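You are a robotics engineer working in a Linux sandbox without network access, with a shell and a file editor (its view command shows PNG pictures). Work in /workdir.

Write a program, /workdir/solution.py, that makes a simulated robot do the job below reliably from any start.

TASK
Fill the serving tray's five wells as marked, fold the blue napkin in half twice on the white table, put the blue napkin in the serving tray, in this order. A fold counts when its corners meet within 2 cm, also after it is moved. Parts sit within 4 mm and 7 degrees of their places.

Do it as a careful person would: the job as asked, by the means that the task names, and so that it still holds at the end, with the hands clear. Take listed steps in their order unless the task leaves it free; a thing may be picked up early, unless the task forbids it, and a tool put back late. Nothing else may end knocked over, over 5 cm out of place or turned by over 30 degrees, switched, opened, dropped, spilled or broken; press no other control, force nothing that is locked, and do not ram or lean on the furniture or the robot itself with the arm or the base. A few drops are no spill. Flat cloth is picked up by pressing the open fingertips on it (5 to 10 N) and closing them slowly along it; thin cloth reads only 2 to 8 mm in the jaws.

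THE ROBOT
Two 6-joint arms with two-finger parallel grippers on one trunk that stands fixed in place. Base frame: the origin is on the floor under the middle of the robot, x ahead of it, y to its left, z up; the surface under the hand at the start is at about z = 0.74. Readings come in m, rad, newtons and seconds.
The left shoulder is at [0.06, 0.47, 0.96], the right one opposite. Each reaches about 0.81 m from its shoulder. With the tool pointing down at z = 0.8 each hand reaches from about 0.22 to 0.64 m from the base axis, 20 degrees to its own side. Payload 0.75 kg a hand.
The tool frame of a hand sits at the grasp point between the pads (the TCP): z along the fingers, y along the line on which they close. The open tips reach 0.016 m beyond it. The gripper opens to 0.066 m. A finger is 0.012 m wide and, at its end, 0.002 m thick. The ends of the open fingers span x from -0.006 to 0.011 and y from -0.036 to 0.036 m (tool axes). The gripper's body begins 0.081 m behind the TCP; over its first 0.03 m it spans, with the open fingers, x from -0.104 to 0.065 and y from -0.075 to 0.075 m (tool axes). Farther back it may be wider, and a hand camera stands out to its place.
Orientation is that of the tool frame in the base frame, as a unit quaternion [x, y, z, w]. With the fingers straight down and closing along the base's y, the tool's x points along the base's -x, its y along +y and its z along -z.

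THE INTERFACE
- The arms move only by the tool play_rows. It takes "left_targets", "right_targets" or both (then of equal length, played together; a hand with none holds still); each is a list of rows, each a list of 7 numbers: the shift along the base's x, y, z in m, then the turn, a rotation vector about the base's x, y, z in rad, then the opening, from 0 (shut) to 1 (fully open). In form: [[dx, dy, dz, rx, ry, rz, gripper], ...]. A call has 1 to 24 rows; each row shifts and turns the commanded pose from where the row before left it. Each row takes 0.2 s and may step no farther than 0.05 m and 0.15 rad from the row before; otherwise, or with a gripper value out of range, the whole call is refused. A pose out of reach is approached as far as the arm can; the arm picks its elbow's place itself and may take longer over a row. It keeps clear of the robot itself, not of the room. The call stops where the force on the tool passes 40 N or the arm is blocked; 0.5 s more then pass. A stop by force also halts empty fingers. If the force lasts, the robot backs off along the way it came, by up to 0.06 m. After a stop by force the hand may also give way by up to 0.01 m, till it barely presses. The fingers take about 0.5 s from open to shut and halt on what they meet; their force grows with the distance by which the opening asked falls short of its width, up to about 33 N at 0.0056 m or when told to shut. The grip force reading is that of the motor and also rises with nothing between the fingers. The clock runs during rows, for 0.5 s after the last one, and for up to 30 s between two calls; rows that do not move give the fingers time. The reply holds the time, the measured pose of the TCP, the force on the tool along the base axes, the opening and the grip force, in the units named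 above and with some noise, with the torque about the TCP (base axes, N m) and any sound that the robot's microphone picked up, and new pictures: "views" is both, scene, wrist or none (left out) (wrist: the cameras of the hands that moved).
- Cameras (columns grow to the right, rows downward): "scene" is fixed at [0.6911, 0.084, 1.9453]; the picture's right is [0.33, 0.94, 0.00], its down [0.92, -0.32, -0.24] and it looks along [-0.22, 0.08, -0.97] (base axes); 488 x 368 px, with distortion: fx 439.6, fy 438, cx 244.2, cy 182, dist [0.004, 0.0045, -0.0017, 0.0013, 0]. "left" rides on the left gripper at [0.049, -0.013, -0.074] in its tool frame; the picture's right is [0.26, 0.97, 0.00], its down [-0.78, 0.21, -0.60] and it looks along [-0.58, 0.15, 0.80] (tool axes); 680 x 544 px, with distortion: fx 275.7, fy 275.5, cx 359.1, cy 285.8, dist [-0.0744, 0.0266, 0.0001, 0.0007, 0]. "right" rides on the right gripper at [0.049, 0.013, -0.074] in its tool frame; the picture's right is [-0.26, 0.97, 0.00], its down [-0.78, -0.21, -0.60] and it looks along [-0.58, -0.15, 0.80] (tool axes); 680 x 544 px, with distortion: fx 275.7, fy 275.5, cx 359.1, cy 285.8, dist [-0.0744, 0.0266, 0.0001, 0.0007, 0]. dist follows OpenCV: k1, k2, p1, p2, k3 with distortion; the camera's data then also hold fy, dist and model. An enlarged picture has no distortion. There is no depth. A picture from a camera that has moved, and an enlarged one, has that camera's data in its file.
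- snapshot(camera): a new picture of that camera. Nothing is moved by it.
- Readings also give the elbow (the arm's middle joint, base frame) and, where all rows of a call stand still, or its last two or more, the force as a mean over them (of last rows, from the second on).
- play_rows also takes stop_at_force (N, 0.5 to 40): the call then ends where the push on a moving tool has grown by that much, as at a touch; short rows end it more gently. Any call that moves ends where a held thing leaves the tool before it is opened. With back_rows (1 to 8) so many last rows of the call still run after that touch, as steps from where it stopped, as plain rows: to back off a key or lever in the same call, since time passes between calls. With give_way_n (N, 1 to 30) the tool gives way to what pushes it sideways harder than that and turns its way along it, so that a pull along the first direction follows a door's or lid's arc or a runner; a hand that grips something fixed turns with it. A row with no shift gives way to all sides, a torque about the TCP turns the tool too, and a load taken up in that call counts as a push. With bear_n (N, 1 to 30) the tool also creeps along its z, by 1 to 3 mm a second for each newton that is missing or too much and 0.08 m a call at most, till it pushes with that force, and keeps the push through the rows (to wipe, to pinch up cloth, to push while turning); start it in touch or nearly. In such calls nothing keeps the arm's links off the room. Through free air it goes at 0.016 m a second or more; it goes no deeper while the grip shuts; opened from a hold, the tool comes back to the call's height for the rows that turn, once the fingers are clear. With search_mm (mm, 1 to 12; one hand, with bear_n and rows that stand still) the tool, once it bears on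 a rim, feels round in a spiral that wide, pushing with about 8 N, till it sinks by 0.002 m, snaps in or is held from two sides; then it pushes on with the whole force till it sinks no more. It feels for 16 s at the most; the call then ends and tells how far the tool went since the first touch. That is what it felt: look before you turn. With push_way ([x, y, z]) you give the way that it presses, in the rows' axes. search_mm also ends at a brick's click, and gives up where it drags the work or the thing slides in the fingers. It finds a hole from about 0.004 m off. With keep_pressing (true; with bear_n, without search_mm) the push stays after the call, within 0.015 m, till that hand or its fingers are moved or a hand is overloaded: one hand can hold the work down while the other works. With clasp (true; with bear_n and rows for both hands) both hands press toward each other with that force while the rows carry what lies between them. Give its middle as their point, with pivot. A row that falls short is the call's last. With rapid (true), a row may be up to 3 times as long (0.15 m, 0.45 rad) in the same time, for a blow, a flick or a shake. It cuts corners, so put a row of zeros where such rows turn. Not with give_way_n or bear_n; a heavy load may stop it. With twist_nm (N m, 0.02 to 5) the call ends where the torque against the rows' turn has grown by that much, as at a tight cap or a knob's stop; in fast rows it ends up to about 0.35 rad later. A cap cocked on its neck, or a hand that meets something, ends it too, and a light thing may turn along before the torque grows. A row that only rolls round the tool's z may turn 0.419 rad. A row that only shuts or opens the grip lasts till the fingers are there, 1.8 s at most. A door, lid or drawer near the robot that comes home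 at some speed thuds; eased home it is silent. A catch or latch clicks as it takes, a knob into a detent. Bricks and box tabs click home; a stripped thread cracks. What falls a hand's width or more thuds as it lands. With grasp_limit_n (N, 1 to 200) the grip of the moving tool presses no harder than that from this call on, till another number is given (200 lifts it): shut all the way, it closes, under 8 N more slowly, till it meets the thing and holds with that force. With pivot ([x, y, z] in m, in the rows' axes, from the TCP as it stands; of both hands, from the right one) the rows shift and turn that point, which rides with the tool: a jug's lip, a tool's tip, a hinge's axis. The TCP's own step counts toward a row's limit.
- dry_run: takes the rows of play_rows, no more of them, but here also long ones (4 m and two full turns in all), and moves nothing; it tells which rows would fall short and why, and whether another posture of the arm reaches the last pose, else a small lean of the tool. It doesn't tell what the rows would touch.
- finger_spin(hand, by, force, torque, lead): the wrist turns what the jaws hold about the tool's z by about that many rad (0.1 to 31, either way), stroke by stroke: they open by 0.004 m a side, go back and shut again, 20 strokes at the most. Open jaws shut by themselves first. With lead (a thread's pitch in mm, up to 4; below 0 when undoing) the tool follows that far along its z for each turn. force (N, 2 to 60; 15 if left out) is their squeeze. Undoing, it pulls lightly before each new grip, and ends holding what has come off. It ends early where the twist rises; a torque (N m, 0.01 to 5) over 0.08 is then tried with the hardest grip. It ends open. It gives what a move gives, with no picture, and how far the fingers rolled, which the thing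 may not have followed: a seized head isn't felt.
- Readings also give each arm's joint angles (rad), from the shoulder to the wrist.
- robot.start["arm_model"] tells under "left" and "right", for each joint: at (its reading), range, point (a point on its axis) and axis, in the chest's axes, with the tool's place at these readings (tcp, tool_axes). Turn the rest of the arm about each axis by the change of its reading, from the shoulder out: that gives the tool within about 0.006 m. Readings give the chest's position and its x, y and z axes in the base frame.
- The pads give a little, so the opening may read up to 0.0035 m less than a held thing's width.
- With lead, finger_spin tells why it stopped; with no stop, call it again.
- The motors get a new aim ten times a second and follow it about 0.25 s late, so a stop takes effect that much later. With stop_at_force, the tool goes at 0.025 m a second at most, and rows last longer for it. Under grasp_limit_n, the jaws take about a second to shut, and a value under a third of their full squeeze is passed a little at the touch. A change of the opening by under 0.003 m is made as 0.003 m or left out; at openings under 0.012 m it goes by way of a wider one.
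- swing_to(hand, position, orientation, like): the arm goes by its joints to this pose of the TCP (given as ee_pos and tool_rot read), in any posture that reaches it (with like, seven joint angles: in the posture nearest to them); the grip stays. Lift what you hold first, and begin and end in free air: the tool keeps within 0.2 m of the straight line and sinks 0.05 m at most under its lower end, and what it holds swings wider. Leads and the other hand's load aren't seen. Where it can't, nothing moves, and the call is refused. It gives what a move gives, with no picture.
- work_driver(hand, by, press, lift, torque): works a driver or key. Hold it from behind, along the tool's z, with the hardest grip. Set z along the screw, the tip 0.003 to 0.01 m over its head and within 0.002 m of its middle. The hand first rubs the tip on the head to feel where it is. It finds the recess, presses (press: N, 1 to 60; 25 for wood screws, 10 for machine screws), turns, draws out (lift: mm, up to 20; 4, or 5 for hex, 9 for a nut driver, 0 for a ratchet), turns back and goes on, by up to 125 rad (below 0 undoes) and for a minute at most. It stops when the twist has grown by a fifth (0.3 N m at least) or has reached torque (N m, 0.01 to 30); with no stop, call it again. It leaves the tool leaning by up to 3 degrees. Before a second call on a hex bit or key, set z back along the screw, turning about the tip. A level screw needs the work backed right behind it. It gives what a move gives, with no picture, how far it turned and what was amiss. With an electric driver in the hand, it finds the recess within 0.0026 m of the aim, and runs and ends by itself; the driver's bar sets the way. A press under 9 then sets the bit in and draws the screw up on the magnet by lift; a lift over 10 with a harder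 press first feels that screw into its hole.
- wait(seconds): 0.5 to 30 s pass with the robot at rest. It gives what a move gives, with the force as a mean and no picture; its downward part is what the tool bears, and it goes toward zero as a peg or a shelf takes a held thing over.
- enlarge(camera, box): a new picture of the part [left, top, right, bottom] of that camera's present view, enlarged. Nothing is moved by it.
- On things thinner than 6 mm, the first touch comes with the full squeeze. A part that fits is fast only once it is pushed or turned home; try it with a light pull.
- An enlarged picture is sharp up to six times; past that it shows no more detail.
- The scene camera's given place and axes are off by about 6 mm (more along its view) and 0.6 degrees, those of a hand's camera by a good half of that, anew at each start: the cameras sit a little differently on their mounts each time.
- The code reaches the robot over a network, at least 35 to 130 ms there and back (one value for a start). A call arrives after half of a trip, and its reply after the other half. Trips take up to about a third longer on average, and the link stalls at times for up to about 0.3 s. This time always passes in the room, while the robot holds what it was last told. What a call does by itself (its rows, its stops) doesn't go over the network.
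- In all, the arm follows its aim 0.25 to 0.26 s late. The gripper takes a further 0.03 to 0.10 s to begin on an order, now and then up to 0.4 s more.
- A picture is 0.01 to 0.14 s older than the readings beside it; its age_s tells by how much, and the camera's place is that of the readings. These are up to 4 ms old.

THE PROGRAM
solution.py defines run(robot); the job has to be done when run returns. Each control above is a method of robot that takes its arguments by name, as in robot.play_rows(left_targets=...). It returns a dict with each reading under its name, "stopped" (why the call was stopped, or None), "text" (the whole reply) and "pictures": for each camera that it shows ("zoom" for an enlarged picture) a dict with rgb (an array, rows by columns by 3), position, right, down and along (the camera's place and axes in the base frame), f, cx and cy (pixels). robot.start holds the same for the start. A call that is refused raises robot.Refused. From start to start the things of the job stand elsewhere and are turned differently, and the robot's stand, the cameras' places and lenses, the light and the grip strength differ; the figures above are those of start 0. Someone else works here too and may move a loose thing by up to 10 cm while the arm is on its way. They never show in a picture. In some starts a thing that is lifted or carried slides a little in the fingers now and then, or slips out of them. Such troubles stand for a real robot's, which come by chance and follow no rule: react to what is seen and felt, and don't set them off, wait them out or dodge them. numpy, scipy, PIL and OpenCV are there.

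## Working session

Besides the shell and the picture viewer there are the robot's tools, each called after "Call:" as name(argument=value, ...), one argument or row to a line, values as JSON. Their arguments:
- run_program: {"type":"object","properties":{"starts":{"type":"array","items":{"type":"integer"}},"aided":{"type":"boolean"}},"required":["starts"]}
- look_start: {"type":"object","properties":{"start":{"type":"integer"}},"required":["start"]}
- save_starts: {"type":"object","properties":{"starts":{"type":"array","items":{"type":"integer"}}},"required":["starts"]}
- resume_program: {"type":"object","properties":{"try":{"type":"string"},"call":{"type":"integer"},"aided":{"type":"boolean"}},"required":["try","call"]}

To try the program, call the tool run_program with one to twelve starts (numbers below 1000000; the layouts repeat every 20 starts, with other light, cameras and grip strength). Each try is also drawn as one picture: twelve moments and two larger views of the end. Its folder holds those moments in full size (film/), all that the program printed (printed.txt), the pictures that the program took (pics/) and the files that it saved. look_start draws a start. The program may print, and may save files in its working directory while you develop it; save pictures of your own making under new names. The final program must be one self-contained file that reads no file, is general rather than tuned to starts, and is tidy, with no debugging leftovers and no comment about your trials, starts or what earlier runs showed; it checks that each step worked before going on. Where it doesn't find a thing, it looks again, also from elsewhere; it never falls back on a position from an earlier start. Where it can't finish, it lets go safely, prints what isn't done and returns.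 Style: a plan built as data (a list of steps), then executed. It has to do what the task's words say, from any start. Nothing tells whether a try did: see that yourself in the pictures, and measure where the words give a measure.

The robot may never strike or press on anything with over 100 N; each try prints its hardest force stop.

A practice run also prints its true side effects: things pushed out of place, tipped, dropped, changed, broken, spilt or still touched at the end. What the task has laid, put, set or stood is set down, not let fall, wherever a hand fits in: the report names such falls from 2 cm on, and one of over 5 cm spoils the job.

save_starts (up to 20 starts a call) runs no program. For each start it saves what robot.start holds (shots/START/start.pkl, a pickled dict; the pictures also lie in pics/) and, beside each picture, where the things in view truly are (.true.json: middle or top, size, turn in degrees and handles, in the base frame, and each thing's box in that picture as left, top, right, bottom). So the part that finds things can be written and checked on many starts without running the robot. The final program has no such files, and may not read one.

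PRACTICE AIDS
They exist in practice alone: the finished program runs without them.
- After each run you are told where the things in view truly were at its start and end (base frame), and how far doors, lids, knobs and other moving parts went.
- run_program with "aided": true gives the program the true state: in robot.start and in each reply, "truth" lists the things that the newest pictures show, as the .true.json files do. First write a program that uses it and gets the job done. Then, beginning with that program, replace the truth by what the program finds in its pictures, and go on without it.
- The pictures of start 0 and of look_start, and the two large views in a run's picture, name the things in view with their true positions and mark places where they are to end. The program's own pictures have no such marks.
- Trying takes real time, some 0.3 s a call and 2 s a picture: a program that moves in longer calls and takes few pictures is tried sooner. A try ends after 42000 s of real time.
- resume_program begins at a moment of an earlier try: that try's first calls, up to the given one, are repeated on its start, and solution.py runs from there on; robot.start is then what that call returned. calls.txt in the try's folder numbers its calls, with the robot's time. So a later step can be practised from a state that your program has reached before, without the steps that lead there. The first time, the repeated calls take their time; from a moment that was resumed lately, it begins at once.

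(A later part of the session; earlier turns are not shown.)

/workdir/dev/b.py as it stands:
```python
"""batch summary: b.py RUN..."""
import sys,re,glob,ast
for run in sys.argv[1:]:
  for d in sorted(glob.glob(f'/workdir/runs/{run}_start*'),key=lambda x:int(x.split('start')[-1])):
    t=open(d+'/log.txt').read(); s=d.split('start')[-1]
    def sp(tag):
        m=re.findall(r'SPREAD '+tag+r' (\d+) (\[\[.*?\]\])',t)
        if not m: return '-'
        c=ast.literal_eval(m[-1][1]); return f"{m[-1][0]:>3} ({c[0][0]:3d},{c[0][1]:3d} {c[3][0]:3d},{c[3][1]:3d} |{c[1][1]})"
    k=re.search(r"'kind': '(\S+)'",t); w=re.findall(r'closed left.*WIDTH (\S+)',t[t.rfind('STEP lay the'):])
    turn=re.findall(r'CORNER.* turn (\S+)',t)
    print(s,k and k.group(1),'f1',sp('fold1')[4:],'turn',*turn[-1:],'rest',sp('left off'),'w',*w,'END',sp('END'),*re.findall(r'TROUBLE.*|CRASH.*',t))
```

Call:
run_program(
  starts=[501,505,509,270,271,272,273,275,276,277,278,279],
  aided=true,
)

```text
start 501: the program ran to its end; ended at 452 s after 238 calls; force stops 0; side effects: none; picture: runs/070_start501/film.png
truly, at the start (base frame, m): serving tray middle [0.503, 0.396, 0.756], turned -98.0 degrees; juice glass middle [0.481, 0.313, 0.786], turned -98.0 degrees; green dip pot middle [0.393, 0.371, 0.769], turned -98.0 degrees; yellow butter pot middle [0.407, 0.47, 0.767], turned -98.0 degrees; white salt shaker middle [0.506, 0.492, 0.773], turned -98.0 degrees; black pepper shaker middle [0.494, 0.407, 0.773], turned -98.0 degrees; blue napkin middle [0.485, -0.081, 0.74], its own corners [[0.329, 0.131, 0.741], [0.28, -0.227, 0.741], [0.633, -0.286, 0.741], [0.685, 0.074, 0.741]], 100% lying open; white table top [0.52, 0.13, 0.74], turned -90.0 degrees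; serving tray top [0.462, 0.402, 0.746], turned -98.0 degrees
truly, at the end (base frame, m): serving tray middle [0.503, 0.396, 0.756], turned -98.0 degrees; juice glass middle [0.647, 0.49, 0.798], turned -100.0 degrees; green dip pot middle [0.635, 0.421, 0.781], turned -92.0 degrees; yellow butter pot middle [0.628, 0.358, 0.779], turned -107.0 degrees; white salt shaker middle [0.619, 0.305, 0.785], turned -98.0 degrees; black pepper shaker middle [0.614, 0.258, 0.785], turned -123.0 degrees; blue napkin middle [0.454, 0.398, 0.75], its own corners [[0.525, 0.297, 0.749], [0.522, 0.299, 0.747], [0.523, 0.297, 0.748], [0.516, 0.299, 0.749]], 26% lying open; white table top [0.52, 0.13, 0.74], turned -90.0 degrees; serving tray top [0.462, 0.402, 0.746], turned -98.0 degrees; yellow screw cap middle [0.28, -0.493, 0.757], turned 0.0 degrees; blue screw cap middle [0.28, -0.558, 0.757], turned 0.0 degrees; red screw cap middle [0.28, -0.428, 0.757], turned 0.0 degrees; green screw cap middle [0.28, -0.623, 0.757], turned 0.0 degrees; white dripper middle [0.355, -0.501, 0.76], turned 0.0 degrees; white dripper middle [0.355, -0.549, 0.76], turned 0.0 degrees; white dripper middle [0.355, -0.453, 0.76], turned 0.0 degrees
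Trying again: the salt shaker or the tray has moved.
Trying again: the pepper shaker or the tray has moved.
Trying again: the juice glass is caught on the rim.

start 505: the program ran to its end; ended at 286 s after 144 calls; force stops 0; side effects: none; picture: runs/070_start505/film.png
truly, at the start (base frame, m): serving tray middle [0.476, 0.392, 0.756], turned 81.0 degrees; juice glass middle [0.499, 0.475, 0.786], turned 81.0 degrees; green dip pot middle [0.586, 0.416, 0.769], turned 81.0 degrees; yellow butter pot middle [0.57, 0.317, 0.767], turned 81.0 degrees; white salt shaker middle [0.471, 0.297, 0.773], turned 81.0 degrees; black pepper shaker middle [0.484, 0.381, 0.773], turned 81.0 degrees; blue napkin middle [0.479, -0.053, 0.74], its own corners [[0.296, 0.136, 0.741], [0.293, -0.227, 0.741], [0.653, -0.236, 0.741], [0.656, 0.127, 0.741]], 100% lying open; white table top [0.57, 0.13, 0.74], turned -90.0 degrees; serving tray top [0.517, 0.386, 0.746], turned 81.0 degrees
truly, at the end (base frame, m): serving tray middle [0.476, 0.392, 0.756], turned 81.0 degrees; juice glass middle [0.332, 0.302, 0.798], turned 45.0 degrees; green dip pot middle [0.343, 0.37, 0.781], turned 45.0 degrees; yellow butter pot middle [0.352, 0.432, 0.779], turned 93.0 degrees; white salt shaker middle [0.361, 0.484, 0.785], turned 106.0 degrees; black pepper shaker middle [0.369, 0.531, 0.785], turned 105.0 degrees; blue napkin middle [0.511, 0.374, 0.749], its own corners [[0.59, 0.279, 0.748], [0.577, 0.269, 0.747], [0.576, 0.267, 0.747], [0.578, 0.281, 0.749]], 27% lying open; white table top [0.57, 0.13, 0.74], turned -90.0 degrees; serving tray top [0.517, 0.386, 0.746], turned 81.0 degrees; yellow screw cap middle [0.33, -0.493, 0.757], turned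 0.0 degrees; blue screw cap middle [0.33, -0.558, 0.757], turned 0.0 degrees; red screw cap middle [0.33, -0.428, 0.757], turned 0.0 degrees; green screw cap middle [0.33, -0.623, 0.757], turned 0.0 degrees; white dripper middle [0.405, -0.501, 0.76], turned 0.0 degrees; white dripper middle [0.405, -0.549, 0.76], turned 0.0 degrees; white dripper middle [0.405, -0.453, 0.76], turned 0.0 degrees

start 509: the program ran to its end; ended at 369 s after 197 calls; force stops 0; side effects: none; picture: runs/070_start509/film.png
truly, at the start (base frame, m): serving tray middle [0.446, 0.347, 0.756], turned -91.0 degrees; juice glass middle [0.434, 0.262, 0.786], turned -91.0 degrees; green dip pot middle [0.34, 0.309, 0.769], turned -91.0 degrees; yellow butter pot middle [0.342, 0.409, 0.767], turned -91.0 degrees; white salt shaker middle [0.438, 0.442, 0.773], turned -91.0 degrees; black pepper shaker middle [0.436, 0.357, 0.773], turned -91.0 degrees; blue napkin middle [0.462, -0.107, 0.74], its own corners [[0.293, 0.095, 0.741], [0.264, -0.267, 0.741], [0.623, -0.302, 0.741], [0.651, 0.06, 0.741]], 100% lying open; white table top [0.52, 0.08, 0.74], turned -90.0 degrees; serving tray top [0.405, 0.348, 0.746], turned -91.0 degrees
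truly, at the end (base frame, m): serving tray middle [0.446, 0.347, 0.756], turned -91.0 degrees; juice glass middle [0.577, 0.455, 0.798], turned -46.0 degrees; green dip pot middle [0.576, 0.387, 0.781], turned -90.0 degrees; yellow butter pot middle [0.574, 0.324, 0.779], turned -104.0 degrees; white salt shaker middle [0.572, 0.271, 0.785], turned -103.0 degrees; black pepper shaker middle [0.57, 0.224, 0.785], turned -102.0 degrees; blue napkin middle [0.398, 0.339, 0.749], its own corners [[0.489, 0.254, 0.747], [0.475, 0.248, 0.747], [0.473, 0.248, 0.747], [0.461, 0.233, 0.747]], 27% lying open; white table top [0.52, 0.08, 0.74], turned -90.0 degrees; serving tray top [0.404, 0.347, 0.746], turned -91.0 degrees; red screw cap middle [0.28, -0.478, 0.757], turned 0.0 degrees; yellow screw cap middle [0.28, -0.543, 0.757], turned 0.0 degrees; white dripper middle [0.355, -0.503, 0.76], turned 0.0 degrees; white dripper middle [0.355, -0.551, 0.76], turned 0.0 degrees; blue screw cap middle [0.28, -0.608, 0.757], turned 0.0 degrees; white dripper middle [0.355, -0.599, 0.76], turned 0.0 degrees; dripper stand middle [0.355, -0.575, 0.748], turned -90.0 degrees
Trying again: the juice glass or the tray has moved.
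Trying again: the juice glass or the tray has moved.

start 270: the program ran to its end; ended at 276 s after 151 calls; force stops 0; side effects: none; picture: runs/070_start270/film.png
truly, at the start (base frame, m): serving tray middle [0.608, 0.373, 0.756], turned -12.0 degrees; juice glass middle [0.69, 0.347, 0.786], turned -12.0 degrees; green dip pot middle [0.627, 0.263, 0.769], turned -12.0 degrees; yellow butter pot middle [0.529, 0.283, 0.767], turned -12.0 degrees; white salt shaker middle [0.513, 0.383, 0.773], turned -12.0 degrees; black pepper shaker middle [0.597, 0.366, 0.773], turned -12.0 degrees; blue napkin middle [0.506, -0.069, 0.74], its own corners [[0.336, 0.132, 0.741], [0.309, -0.229, 0.741], [0.667, -0.263, 0.741], [0.695, 0.099, 0.741]], 100% lying open; white table top [0.57, 0.13, 0.74], turned -90.0 degrees; serving tray top [0.6, 0.333, 0.746], turned -12.0 degrees
truly, at the end (base frame, m): serving tray middle [0.608, 0.374, 0.756], turned -12.0 degrees; juice glass middle [0.525, 0.522, 0.798], turned 1.0 degrees; green dip pot middle [0.592, 0.508, 0.781], turned 27.0 degrees; yellow butter pot middle [0.653, 0.496, 0.779], turned 71.0 degrees; white salt shaker middle [0.704, 0.484, 0.785], turned -11.0 degrees; black pepper shaker middle [0.751, 0.474, 0.785], turned 31.0 degrees; blue napkin middle [0.599, 0.335, 0.749], its own corners [[0.673, 0.236, 0.747], [0.669, 0.232, 0.747], [0.668, 0.233, 0.748], [0.661, 0.237, 0.749]], 26% lying open; white table top [0.57, 0.13, 0.74], turned -90.0 degrees; serving tray top [0.6, 0.333, 0.746], turned -12.0 degrees; yellow screw cap middle [0.33, -0.493, 0.757], turned 0.0 degrees; red screw cap middle [0.33, -0.428, 0.757], turned 0.0 degrees; blue screw cap middle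 [0.33, -0.558, 0.757], turned 0.0 degrees; white dripper middle [0.405, -0.501, 0.76], turned 0.0 degrees; green screw cap middle [0.33, -0.623, 0.757], turned 0.0 degrees; white dripper middle [0.405, -0.453, 0.76], turned 0.0 degrees; white dripper middle [0.405, -0.549, 0.76], turned 0.0 degrees

start 271: the program ran to its end; ended at 360 s after 185 calls; force stops 0; side effects: none; picture: runs/070_start271/film.png
truly, at the start (base frame, m): serving tray middle [0.527, 0.384, 0.756], turned 85.0 degrees; juice glass middle [0.544, 0.468, 0.786], turned 85.0 degrees; green dip pot middle [0.635, 0.415, 0.769], turned 85.0 degrees; yellow butter pot middle [0.627, 0.316, 0.767], turned 85.0 degrees; white salt shaker middle [0.529, 0.289, 0.773], turned 85.0 degrees; black pepper shaker middle [0.536, 0.373, 0.773], turned 85.0 degrees; blue napkin middle [0.467, -0.003, 0.74], its own corners [[0.259, 0.158, 0.741], [0.308, -0.202, 0.741], [0.665, -0.159, 0.741], [0.616, 0.201, 0.741]], 100% lying open; white table top [0.52, 0.18, 0.74], turned -90.0 degrees; serving tray top [0.569, 0.381, 0.746], turned 85.0 degrees; red screw cap middle [0.28, -0.378, 0.757], turned 0.0 degrees
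truly, at the end (base frame, m): serving tray middle [0.527, 0.384, 0.756], turned 85.0 degrees; juice glass middle [0.389, 0.283, 0.798], turned 2.0 degrees; green dip pot middle [0.396, 0.351, 0.781], turned 51.0 degrees; yellow butter pot middle [0.402, 0.414, 0.779], turned 99.0 degrees; white salt shaker middle [0.406, 0.468, 0.785], turned 108.0 degrees; black pepper shaker middle [0.409, 0.515, 0.785], turned 121.0 degrees; blue napkin middle [0.568, 0.37, 0.749], its own corners [[0.655, 0.286, 0.749], [0.647, 0.271, 0.747], [0.645, 0.27, 0.747], [0.647, 0.288, 0.749]], 27% lying open; white table top [0.52, 0.18, 0.74], turned -90.0 degrees; serving tray top [0.569, 0.381, 0.746], turned 85.0 degrees; blue screw cap middle [0.28, -0.508, 0.757], turned 0.0 degrees; yellow screw cap middle [0.28, -0.443, 0.757], turned 0.0 degrees; green screw cap middle [0.28, -0.573, 0.757], turned 0.0 degrees; white dripper middle [0.355, -0.499, 0.76], turned 0.0 degrees; white dripper middle [0.355, -0.451, 0.76], turned 0.0 degrees; white dripper middle [0.355, -0.547, 0.76], turned 0.0 degrees; red screw cap middle [0.28, -0.378, 0.757], turned 0.0 degrees
Trying again: the pepper shaker or the tray has moved.
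Trying again: the juice glass or the tray has moved.

start 272: the program ran to its end; ended at 306 s after 159 calls; force stops 0; side effects: none; picture: runs/070_start272/film.png
truly, at the start (base frame, m): serving tray middle [0.477, 0.351, 0.756], turned -92.0 degrees; juice glass middle [0.464, 0.266, 0.786], turned -92.0 degrees; green dip pot middle [0.37, 0.315, 0.769], turned -92.0 degrees; yellow butter pot middle [0.374, 0.415, 0.767], turned -92.0 degrees; white salt shaker middle [0.47, 0.446, 0.773], turned -92.0 degrees; black pepper shaker middle [0.467, 0.361, 0.773], turned -92.0 degrees; blue napkin middle [0.453, -0.127, 0.74], its own corners [[0.232, 0.016, 0.741], [0.311, -0.338, 0.741], [0.664, -0.266, 0.741], [0.585, 0.088, 0.741]], 100% lying open; white table top [0.52, 0.08, 0.74], turned -90.0 degrees; serving tray top [0.435, 0.353, 0.746], turned -92.0 degrees
truly, at the end (base frame, m): serving tray middle [0.477, 0.351, 0.756], turned -92.0 degrees; juice glass middle [0.609, 0.459, 0.798], turned -69.0 degrees; green dip pot middle [0.605, 0.389, 0.781], turned -92.0 degrees; yellow butter pot middle [0.605, 0.326, 0.779], turned -92.0 degrees; white salt shaker middle [0.603, 0.272, 0.785], turned -101.0 degrees; black pepper shaker middle [0.599, 0.226, 0.785], turned -116.0 degrees; blue napkin middle [0.438, 0.353, 0.749], its own corners [[0.53, 0.273, 0.749], [0.528, 0.268, 0.747], [0.527, 0.266, 0.747], [0.52, 0.272, 0.748]], 26% lying open; white table top [0.52, 0.08, 0.74], turned -90.0 degrees; serving tray top [0.435, 0.352, 0.746], turned -92.0 degrees; yellow screw cap middle [0.28, -0.543, 0.757], turned 0.0 degrees; red screw cap middle [0.28, -0.478, 0.757], turned 0.0 degrees; blue screw cap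 middle [0.28, -0.608, 0.757], turned 0.0 degrees; white dripper middle [0.355, -0.503, 0.76], turned 0.0 degrees; white dripper middle [0.355, -0.551, 0.76], turned 0.0 degrees; white dripper middle [0.355, -0.599, 0.76], turned 0.0 degrees; dripper stand middle [0.355, -0.575, 0.748], turned -90.0 degrees

start 273: the program ran to its end; ended at 307 s after 159 calls; force stops 0; side effects: none; picture: runs/070_start273/film.png
truly, at the start (base frame, m): serving tray middle [0.611, 0.399, 0.756], turned 2.0 degrees; juice glass middle [0.696, 0.392, 0.786], turned 2.0 degrees; green dip pot middle [0.655, 0.296, 0.769], turned 2.0 degrees; yellow butter pot middle [0.555, 0.292, 0.767], turned 2.0 degrees; white salt shaker middle [0.516, 0.385, 0.773], turned 2.0 degrees; black pepper shaker middle [0.601, 0.388, 0.773], turned 2.0 degrees; blue napkin middle [0.434, -0.015, 0.74], its own corners [[0.254, 0.178, 0.741], [0.245, -0.185, 0.741], [0.605, -0.201, 0.741], [0.614, 0.162, 0.741]], 100% lying open; white table top [0.52, 0.18, 0.74], turned -90.0 degrees; serving tray top [0.612, 0.357, 0.746], turned 2.0 degrees; red screw cap middle [0.28, -0.378, 0.757], turned 0.0 degrees
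truly, at the end (base frame, m): serving tray middle [0.611, 0.399, 0.756], turned 2.0 degrees; juice glass middle [0.494, 0.522, 0.798], turned -2.0 degrees; green dip pot middle [0.563, 0.525, 0.781], turned 44.0 degrees; yellow butter pot middle [0.626, 0.528, 0.779], turned 26.0 degrees; white salt shaker middle [0.679, 0.53, 0.785], turned -92.0 degrees; black pepper shaker middle [0.726, 0.531, 0.785], turned 14.0 degrees; blue napkin middle [0.609, 0.348, 0.749], its own corners [[0.702, 0.267, 0.748], [0.704, 0.271, 0.747], [0.702, 0.268, 0.747], [0.692, 0.266, 0.749]], 26% lying open; white table top [0.52, 0.18, 0.74], turned -90.0 degrees; serving tray top [0.612, 0.357, 0.746], turned 2.0 degrees; blue screw cap middle [0.28, -0.508, 0.757], turned 0.0 degrees; yellow screw cap middle [0.28, -0.443, 0.757], turned 0.0 degrees; green screw cap middle [0.28, -0.573, 0.757], turned 0.0 degrees; white dripper middle [0.355, -0.499, 0.76], turned 0.0 degrees; white dripper middle [0.355, -0.451, 0.76], turned 0.0 degrees; white dripper middle [0.355, -0.547, 0.76], turned 0.0 degrees; red screw cap middle [0.28, -0.378, 0.757], turned 0.0 degrees

start 275: the program ran to its end; ended at 291 s after 155 calls; force stops 0; side effects: none; picture: runs/070_start275/film.png
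truly, at the start (base frame, m): serving tray middle [0.538, 0.354, 0.756], turned 87.0 degrees; juice glass middle [0.553, 0.438, 0.786], turned 87.0 degrees; green dip pot middle [0.645, 0.388, 0.769], turned 87.0 degrees; yellow butter pot middle [0.639, 0.288, 0.767], turned 87.0 degrees; white salt shaker middle [0.543, 0.258, 0.773], turned 87.0 degrees; black pepper shaker middle [0.547, 0.343, 0.773], turned 87.0 degrees; blue napkin middle [0.495, -0.02, 0.74], its own corners [[0.311, 0.169, 0.741], [0.309, -0.194, 0.741], [0.67, -0.203, 0.741], [0.672, 0.161, 0.741]], 100% lying open; white table top [0.57, 0.13, 0.74], turned -90.0 degrees; serving tray top [0.579, 0.351, 0.746], turned 87.0 degrees
truly, at the end (base frame, m): serving tray middle [0.538, 0.354, 0.756], turned 87.0 degrees; juice glass middle [0.404, 0.248, 0.798], turned 51.0 degrees; green dip pot middle [0.407, 0.318, 0.781], turned 63.0 degrees; yellow butter pot middle [0.411, 0.38, 0.779], turned 102.0 degrees; white salt shaker middle [0.413, 0.433, 0.785], turned 111.0 degrees; black pepper shaker middle [0.418, 0.48, 0.785], turned 124.0 degrees; blue napkin middle [0.578, 0.344, 0.75], its own corners [[0.667, 0.258, 0.749], [0.665, 0.258, 0.747], [0.663, 0.254, 0.747], [0.659, 0.26, 0.748]], 27% lying open; white table top [0.57, 0.13, 0.74], turned -90.0 degrees; serving tray top [0.579, 0.351, 0.746], turned 87.0 degrees; yellow screw cap middle [0.33, -0.493, 0.757], turned 0.0 degrees; blue screw cap middle [0.33, -0.558, 0.757], turned 0.0 degrees; red screw cap middle [0.33, -0.428, 0.757], turned 0.0 degrees; green screw cap middle [0.33, -0.623, 0.757], turned 0.0 degrees; white dripper middle [0.405, -0.549, 0.76], turned 0.0 degrees; dripper stand middle [0.405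, -0.525, 0.748], turned -90.0 degrees; white dripper middle [0.405, -0.597, 0.76], turned 0.0 degrees

start 276: the program ran to its end; ended at 353 s after 190 calls; force stops 0; side effects: none; picture: runs/070_start276/film.png
truly, at the start (base frame, m): serving tray middle [0.528, 0.376, 0.756], turned -81.0 degrees; juice glass middle [0.53, 0.291, 0.786], turned -81.0 degrees; green dip pot middle [0.43, 0.321, 0.769], turned -81.0 degrees; yellow butter pot middle [0.415, 0.42, 0.767], turned -81.0 degrees; white salt shaker middle [0.504, 0.469, 0.773], turned -81.0 degrees; black pepper shaker middle [0.516, 0.385, 0.773], turned -81.0 degrees; blue napkin middle [0.451, -0.076, 0.74], its own corners [[0.287, 0.13, 0.741], [0.25, -0.231, 0.741], [0.607, -0.275, 0.741], [0.644, 0.086, 0.741]], 100% lying open; white table top [0.52, 0.13, 0.74], turned -90.0 degrees; serving tray top [0.487, 0.37, 0.746], turned -81.0 degrees
truly, at the end (base frame, m): serving tray middle [0.528, 0.376, 0.756], turned -81.0 degrees; juice glass middle [0.637, 0.507, 0.798], turned -58.0 degrees; green dip pot middle [0.649, 0.438, 0.781], turned -71.0 degrees; yellow butter pot middle [0.657, 0.375, 0.779], turned 53.0 degrees; white salt shaker middle [0.666, 0.323, 0.785], turned -114.0 degrees; black pepper shaker middle [0.671, 0.276, 0.785], turned -51.0 degrees; blue napkin middle [0.476, 0.371, 0.75], its own corners [[0.583, 0.298, 0.747], [0.568, 0.298, 0.747], [0.566, 0.298, 0.748], [0.562, 0.286, 0.748]], 25% lying open; white table top [0.52, 0.13, 0.74], turned -90.0 degrees; serving tray top [0.487, 0.37, 0.746], turned -81.0 degrees; yellow screw cap middle [0.28, -0.493, 0.757], turned 0.0 degrees; blue screw cap middle [0.28, -0.558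, 0.757], turned 0.0 degrees; red screw cap middle [0.28, -0.428, 0.757], turned 0.0 degrees; white dripper middle [0.355, -0.501, 0.76], turned 0.0 degrees; white dripper middle [0.355, -0.453, 0.76], turned 0.0 degrees; white dripper middle [0.355, -0.549, 0.76], turned 0.0 degrees; dripper stand middle [0.355, -0.525, 0.748], turned -90.0 degrees
Trying again: the pepper shaker is caught on the rim.

start 277: the program ran to its end; ended at 303 s after 156 calls; force stops 0; side effects: none; picture: runs/070_start277/film.png
truly, at the start (base frame, m): serving tray middle [0.561, 0.351, 0.756], turned 78.0 degrees; juice glass middle [0.588, 0.432, 0.786], turned 78.0 degrees; green dip pot middle [0.672, 0.369, 0.769], turned 78.0 degrees; yellow butter pot middle [0.652, 0.271, 0.767], turned 78.0 degrees; white salt shaker middle [0.552, 0.256, 0.773], turned 78.0 degrees; black pepper shaker middle [0.569, 0.339, 0.773], turned 78.0 degrees; blue napkin middle [0.495, -0.02, 0.74], its own corners [[0.311, 0.169, 0.741], [0.309, -0.194, 0.741], [0.67, -0.203, 0.741], [0.672, 0.161, 0.741]], 100% lying open; white table top [0.57, 0.13, 0.74], turned -90.0 degrees; serving tray top [0.602, 0.343, 0.746], turned 78.0 degrees
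truly, at the end (base frame, m): serving tray middle [0.561, 0.351, 0.756], turned 78.0 degrees; juice glass middle [0.414, 0.268, 0.798], turned 54.0 degrees; green dip pot middle [0.428, 0.335, 0.781], turned 43.0 degrees; yellow butter pot middle [0.439, 0.397, 0.779], turned 92.0 degrees; white salt shaker middle [0.451, 0.449, 0.785], turned 102.0 degrees; black pepper shaker middle [0.459, 0.495, 0.785], turned 103.0 degrees; blue napkin middle [0.596, 0.337, 0.75], its own corners [[0.664, 0.233, 0.748], [0.661, 0.233, 0.747], [0.659, 0.233, 0.747], [0.653, 0.233, 0.748]], 26% lying open; white table top [0.57, 0.13, 0.74], turned -90.0 degrees; serving tray top [0.602, 0.343, 0.746], turned 78.0 degrees; yellow screw cap middle [0.33, -0.493, 0.757], turned 0.0 degrees; red screw cap middle [0.33, -0.428, 0.757], turned 0.0 degrees; blue screw cap middle [0.33, -0.558, 0.757], turned 0.0 degrees; white dripper middle [0.405, -0.501, 0.76], turned 0.0 degrees; green screw cap middle [0.33, -0.623, 0.757], turned 0.0 degrees; white dripper middle [0.405, -0.549, 0.76], turned 0.0 degrees; dripper stand middle [0.405, -0.525, 0.748], turned -90.0 degrees

start 278: the program ran to its end; ended at 328 s after 169 calls; force stops 0; side effects: none; picture: runs/070_start278/film.png
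truly, at the start (base frame, m): serving tray middle [0.462, 0.382, 0.756], turned -13.0 degrees; juice glass middle [0.543, 0.354, 0.786], turned -13.0 degrees; green dip pot middle [0.478, 0.271, 0.769], turned -13.0 degrees; yellow butter pot middle [0.381, 0.293, 0.767], turned -13.0 degrees; white salt shaker middle [0.367, 0.393, 0.773], turned -13.0 degrees; black pepper shaker middle [0.45, 0.374, 0.773], turned -13.0 degrees; blue napkin middle [0.491, -0.081, 0.74], its own corners [[0.293, 0.093, 0.741], [0.32, -0.269, 0.741], [0.679, -0.249, 0.741], [0.652, 0.113, 0.741]], 100% lying open; white table top [0.57, 0.13, 0.74], turned -90.0 degrees; serving tray top [0.453, 0.342, 0.746], turned -13.0 degrees
truly, at the end (base frame, m): serving tray middle [0.462, 0.382, 0.756], turned -13.0 degrees; juice glass middle [0.381, 0.532, 0.798], turned 11.0 degrees; green dip pot middle [0.447, 0.517, 0.781], turned 24.0 degrees; yellow butter pot middle [0.509, 0.504, 0.779], turned 12.0 degrees; white salt shaker middle [0.561, 0.491, 0.785], turned 0.0 degrees; black pepper shaker middle [0.607, 0.482, 0.785], turned 0.0 degrees; blue napkin middle [0.444, 0.333, 0.749], its own corners [[0.517, 0.231, 0.747], [0.506, 0.23, 0.747], [0.505, 0.229, 0.747], [0.494, 0.223, 0.749]], 27% lying open; white table top [0.57, 0.13, 0.74], turned -90.0 degrees; serving tray top [0.453, 0.342, 0.746], turned -13.0 degrees; yellow screw cap middle [0.33, -0.493, 0.757], turned 0.0 degrees; blue screw cap middle [0.33, -0.558, 0.757], turned 0.0 degrees; red screw cap middle [0.33, -0.428, 0.757], turned 0.0 degrees; green screw cap middle [0.33, -0.623, 0.757], turned 0.0 degrees; white dripper middle [0.405, -0.501, 0.76], turned 0.0 degrees; white dripper middle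 [0.405, -0.549, 0.76], turned 0.0 degrees; dripper stand middle [0.405, -0.525, 0.748], turned -90.0 degrees
Trying again: the butter pot or the tray has moved.

start 279: the program ran to its end; ended at 259 s after 130 calls; force stops 0; side effects: tt napkin is still touched; picture: runs/070_start279/film.png
truly, at the start (base frame, m): serving tray middle [0.567, 0.369, 0.756], turned 71.0 degrees; juice glass middle [0.604, 0.446, 0.786], turned 71.0 degrees; green dip pot middle [0.679, 0.372, 0.769], turned 71.0 degrees; yellow butter pot middle [0.646, 0.278, 0.767], turned 71.0 degrees; white salt shaker middle [0.545, 0.276, 0.773], turned 71.0 degrees; black pepper shaker middle [0.573, 0.356, 0.773], turned 71.0 degrees; blue napkin middle [0.527, -0.059, 0.74], its own corners [[0.355, 0.141, 0.741], [0.331, -0.221, 0.741], [0.69, -0.252, 0.741], [0.714, 0.11, 0.741]], 100% lying open; white table top [0.57, 0.13, 0.74], turned -90.0 degrees; serving tray top [0.606, 0.356, 0.746], turned 71.0 degrees
truly, at the end (base frame, m): serving tray middle [0.567, 0.369, 0.756], turned 71.0 degrees; juice glass middle [0.41, 0.305, 0.798], turned 48.0 degrees; green dip pot middle [0.431, 0.371, 0.781], turned 26.0 degrees; yellow butter pot middle [0.452, 0.43, 0.779], turned 101.0 degrees; white salt shaker middle [0.472, 0.48, 0.785], turned 107.0 degrees; black pepper shaker middle [0.488, 0.526, 0.785], turned 167.0 degrees; blue napkin middle [0.468, -0.095, 0.744], its own corners [[0.616, 0.039, 0.741], [0.485, -0.28, 0.741], [0.478, -0.289, 0.741], [0.61, 0.034, 0.742]], 48% lying open; white table top [0.57, 0.13, 0.74], turned -90.0 degrees; serving tray top [0.606, 0.355, 0.746], turned 71.0 degrees; green screw cap middle [0.33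, -0.623, 0.757], turned 0.0 degrees; blue screw cap middle [0.33, -0.558, 0.757], turned 0.0 degrees; green-label bottle middle [0.385, -0.74, 0.798], turned -94.0 degrees; yellow screw cap middle [0.33, -0.493, 0.757], turned 0.0 degrees; blue-label bottle middle [0.385, -0.825, 0.798], turned -92.0 degrees; white dripper middle [0.405, -0.597, 0.76], turned 0.0 degrees; white dripper middle [0.405, -0.549, 0.76], turned 0.0 degrees
Trying again: the pepper shaker or the tray has moved.
```

```bash
cd /workdir && cp dev/solution_069.py solution.py; python3 dev/b.py 070; echo; python3 dev/b.py 068; echo; tail -n 40 runs/070_start279/log.txt | cut -c1-260
```

```text
270 None f1 (  7,369  -7,366 |2) turn rest  12 (  9, -6  -2, -8 |1) w 3.1 END  12 (  5,  4  -8,  5 |-1)
271 None f1 (  2,366 -11,362 |2) turn rest  10 (  2, -6  -6, -5 |2) w 7.8 END  19 (  9, 16   1, 18 |1)
272 None f1 (  5,367  -7,364 |1) turn rest  10 (  1, -2  -9, -3 |2) w 5.3 END  10 (  3,  6  -8,  5 |1)
273 None f1 (  2,370 -12,364 |3) turn rest  14 (  4, -9  -6,-10 |2) w 9.7 END  13 ( -1, -3 -11, -3 |2)
275 None f1 (  2,367 -11,362 |2) turn rest  11 (  4, -6  -7, -6 |1) w 10.2 END   8 (  3,  2  -5,  4 |2)
276 None f1 (  1,367 -11,362 |3) turn rest  26 ( 10,-22  -4,-21 |2) w 3.3 END  25 ( 16,  0  -5,-12 |0)
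277 None f1 (  3,367 -14,364 |2) turn rest  13 (  4,-10  -6,-10 |2) w 9.8 END  11 (  4,  0  -7,  0 |0)
278 None f1 (  4,368  -9,364 |2) turn rest  18 (  5,-13  -8,-14 |2) w 9.6 END  25 ( 12,  2 -12, -7 |1)
279 None f1 (-11,368  -9,358 |5) turn rest - w END - TROUBLE the napkin's top layer does not lie flat
501 None f1 (  2,368  -7,363 |3) turn rest  15 (  3,-12  -4,-11 |3) w 10.4 END   9 (  3, -1  -7,  1 |1)
505 None f1 (  2,365 -12,360 |1) turn rest  11 (  3, -5  -8, -6 |2) w 9.5 END  18 ( 13, 11   1, 13 |1) TROUBLE a part has left its well
509 None f1 (  5,368 -13,365 |1) turn rest  30 (  8,-16  -6,-28 |1) w 9.7 END  35 ( 15,  6 -13,-15 |0)

252 H+lx=0.007 f1 (  7,367  -8,364 |2) turn 2 rest  13 (  6, -4  -7, -7 |1) w 10.6 END  12 (  7,  3  -5,  3 |0)
255 H+lx=0.003 f1 (  3,368 -14,364 |2) turn 1 rest  12 (  7, -3  -4, -4 |2) w 10.9 END  10 (  5,  7  -5,  7 |1)
256 H+lx=0.007 f1 (  6,367  -8,364 |1) turn 1 rest  13 (  4, -8  -6,-11 |1) w 8.6 END  10 (  1,  0  -8, -3 |1)
257 H+lx=0.003 f1 (  2,367 -11,362 |2) turn 2 rest  16 (  5,-12  -5,-13 |2) w 10.5 END  11 (  5,  0  -6,  2 |1)
258 H+lx=0.003 f1 (  7,366 -10,364 |1) turn 4 rest  15 (  7,-10  -6,-12 |1) w 11.1 END  14 ( 10, -1  -5,  3 |1)
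259 H+lx=0.003 f1 (  2,370 -11,365 |3) turn -2 rest  13 (  2,-10  -5,-10 |2) w 8.6 END   9 (  2,  0  -7,  2 |0)
260 H+lx=0.007 f1 (  1,368 -13,363 |2) turn 0 rest  10 (  5, -7  -5, -7 |2) w 7.5 END  12 (  8,  8  -2,  9 |1)
261 H+lx=0.003 f1 (  3,370  -9,365 |3) turn 0 rest  13 (  3, -8  -5, -9 |3) w 10.6 END   9 (  2,  1  -7,  1 |1)
262 H+lx=0.003 f1 (  3,366 -10,362 |2) turn 10 rest  15 (  6, -9  -4,-13 |2) w 10.4 END  12 (  5,  2  -8,  0 |0)
263 H+lx=0.003 f1 (  5,365 -13,362 |2) turn 0 rest  14 (  5, -8  -5,-10 |2) w 9.1 END  10 (  3,  0  -7, -4 |1)
265 H+lx=0.003 f1 (  4,365 -10,362 |2) turn 12 rest  13 (  2, -6  -9, -9 |1) w 10.7 END  13 ( -1,  0 -12,  2 |1)
266 H+lx=0.003 f1 (  1,368 -11,361 |2) turn 3 rest  10 (  4, -3  -7, -4 |2) w 10.9 END  10 (  3,  2  -7,  2 |1)

[101] t=207.8 (397) | l [535.9 102.  759.3] e[-0.8 -1.8  0.5] F[-9.  6.  7.] w1.8 | r [ 514.9 -211.8  756.3] e[1.3 0.6 0. ] F[4. 3. 7.] w1.9 
    closed left [1.  0.3 2.9] [-0.2  0.  -0.1] WIDTH 1.8
    closed right [2.8 0.6 0.3] [-0.  -0.6  0.2] WIDTH 1.9
    NAPKIN closed [[384, 141, 741], [353, -221, 741], [672, -243, 741], [679, 120, 741]] 0.759 0.89 d03 d12 d01 d23 d02 d13 296 320 363 363 480 472
GATHERED 83 [0.2 0.9]
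GATHERED 319 [1.  0.9]
    left_y 0.045
[104] t=209.5 (411) | l [537.2  98.7 803.3] e[ 1.4 -3.3  4.2] F[ 14. -10.  -3.] w1.8 | r [ 513.6 -209.3  798.5] e[-0.2  3.3  3.8] F[ 3.  2. -4.] w1.8 
[105] t=213.4 (436) | l [571.6  45.4 935.9] e[-3.  -2.  -0.2] F[-14.  10.  -2.] w1.7 | r [ 578.4 -269.5  938. ] e[0.6 1.3 2.6] F[-13.  -4.  -2.] w1.8 
    NAPKIN hanging [[583, 75, 769], [576, -287, 756], [578, -295, 763], [586, 65, 771]] 0.935 0.12 d03 d12 d01 d23 d02 d13 11 11 362 360 370 352
[106] t=216.4 (452) | l [565.8  45.5 929.4] e[ 0.1 -1.1 -1.6] F[11. -7. -4.] w1.7 
[107] t=217.6 (458) | l [562.2  40.7 929.4] e[-0.3 -1.6 -0.7] F[ 8. -4. -5.] w1.7 
[108] t=221.7 (486) | l [355.   47.2 762.1] e[ 1.  -0.7  1.5] F[ 4. -4. -3.] w1.7 | r [ 361.9 -269.8  765.1] e[2.1 1.3 1.1] F[ 5.  4. -4.] w1.8 
    NAPKIN laid [[510, 86, 741], [530, -277, 741], [527, -288, 741], [512, 75, 742]] 0.765 0.5 d03 d12 d01 d23 d02 d13 11 11 364 363 374 352
[109] t=222.9 (492) | r [ 363.7 -270.8  768.6] e[ 2.3 -0.1  0.9] F[-2. -1. -3.] w19.7 
[110] t=224.8 (501) | r [ 345.8 -271.3  856.6] e[ 2.4 -0.1  1.8] F[-1. -0. -5.] w19.7 
[111] t=228.6 (519) | r [ 240.4 -499.9 1001. ] e[ 1.7 -0.   3.1] F[-1.  0. -4.] w19.7 
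SPREAD fold1 373 [[-11, 368, 1], [2, 5, 1], [-2, -5, 1], [-9, 358, 2]] at [527, -274] top 0.764 0.51
    sides [-1, 178, 9, 176]
STEP take the folded napkin's open corner 113
[114] t=230.2 (529) | r [ 238.8 -499.8  999.3] e[0.1 0.1 1.4] F[2. 1. 3.] w19.7 
[117] t=235.1 (555) | r [ 451.  -125.2  852.5] e[0.4 2.  3.3] F[-7. -6.  1.] w60.7 
    bearings right 211 0.98 2.3 [ 4.1  1.1  1.2 -0.6  0.3 -1.4] [0. 0. 0.]
[118] t=236.5 (563) | r [ 451.1 -129.4  769.8] e[ 1.9 -0.8  3.4] F[2. 1. 2.] w60.7 
[119] t=239.1 (576) | r [ 449.7 -129.2  758.1] e[ 0.3 -0.6 -8.5] F[-2. -2.  6.] w60.7 
    pressed right [-1.9 -2.9  2.1] [-0.4  0.5 -0.3]
AT pinned tip off [-4, 4, 5] corners from goal [[141, 52, 1], [154, -311, 1], [151, -321, 1], [142, 42, 2]] top 0.764 w 1.7
[120] t=241.1 (589) | l [367.   37.3 776.5] e[ 0.   1.3 -0.3] F[ 1. -2.  4.] w54.7 
AT open tip off [0, 1, 0] corners from goal [[141, 53, 1], [154, -311, 1], [151, -321, 1], [142, 42, 2]] top 0.767 w 54.7
[121] t=245.5 (615) | l [474.2  52.4 775.5] e[-2.1 -0.9 -1.3] F[-8.  6.  4.] w54.7 
AT slid tip off [-2, -1, -1] corners from goal [[133, -18, 1], [13, -328, 1], [6, -337, 1], [130, -27, 2]] top 0.766 w 54.7
[122] t=248.2 (634) | l [474.7  56.1 776.5] e[ 0.3  1.2 -0.1] F[-10.   5.   3.] w54.7 
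AT round tip off [0, 1, 0] corners from goal [[134, -18, 1], [12, -328, 1], [6, -337, 1], [130, -27, 2]] top 0.768 w 54.7
[123] t=250.3 (649) | l [473.9  67.3 761.8] e[ 0.7 -0.9  0. ] F[ 3. -2.  1.] w2.2 
AT shut tip off [0, 0, 5] corners from goal [[136, -19, 1], [6, -327, 1], [0, -336, 1], [130, -26, 2]] top 0.766 w 2.2
[124] t=251.7 (656) | r [ 447.7 -125.2  851.4] e[-1.3  4.3 -0. ] F[ 0. -0. -4.] w60.7 
STEP fold the napkin in half again 124
[125] t=255.6 (680) | r [ 241.  -498.  1001.5] e[2.2 1.8 3.5] F[6. 0. 2.] w60.7 
[128] t=258.3 (695) | r [ 120.8 -656.5  997.2] e[ 1.2  2.6 -0.8] F[-0.  5. -4.] w60.7 
TROUBLE the napkin's top layer does not lie flat
```

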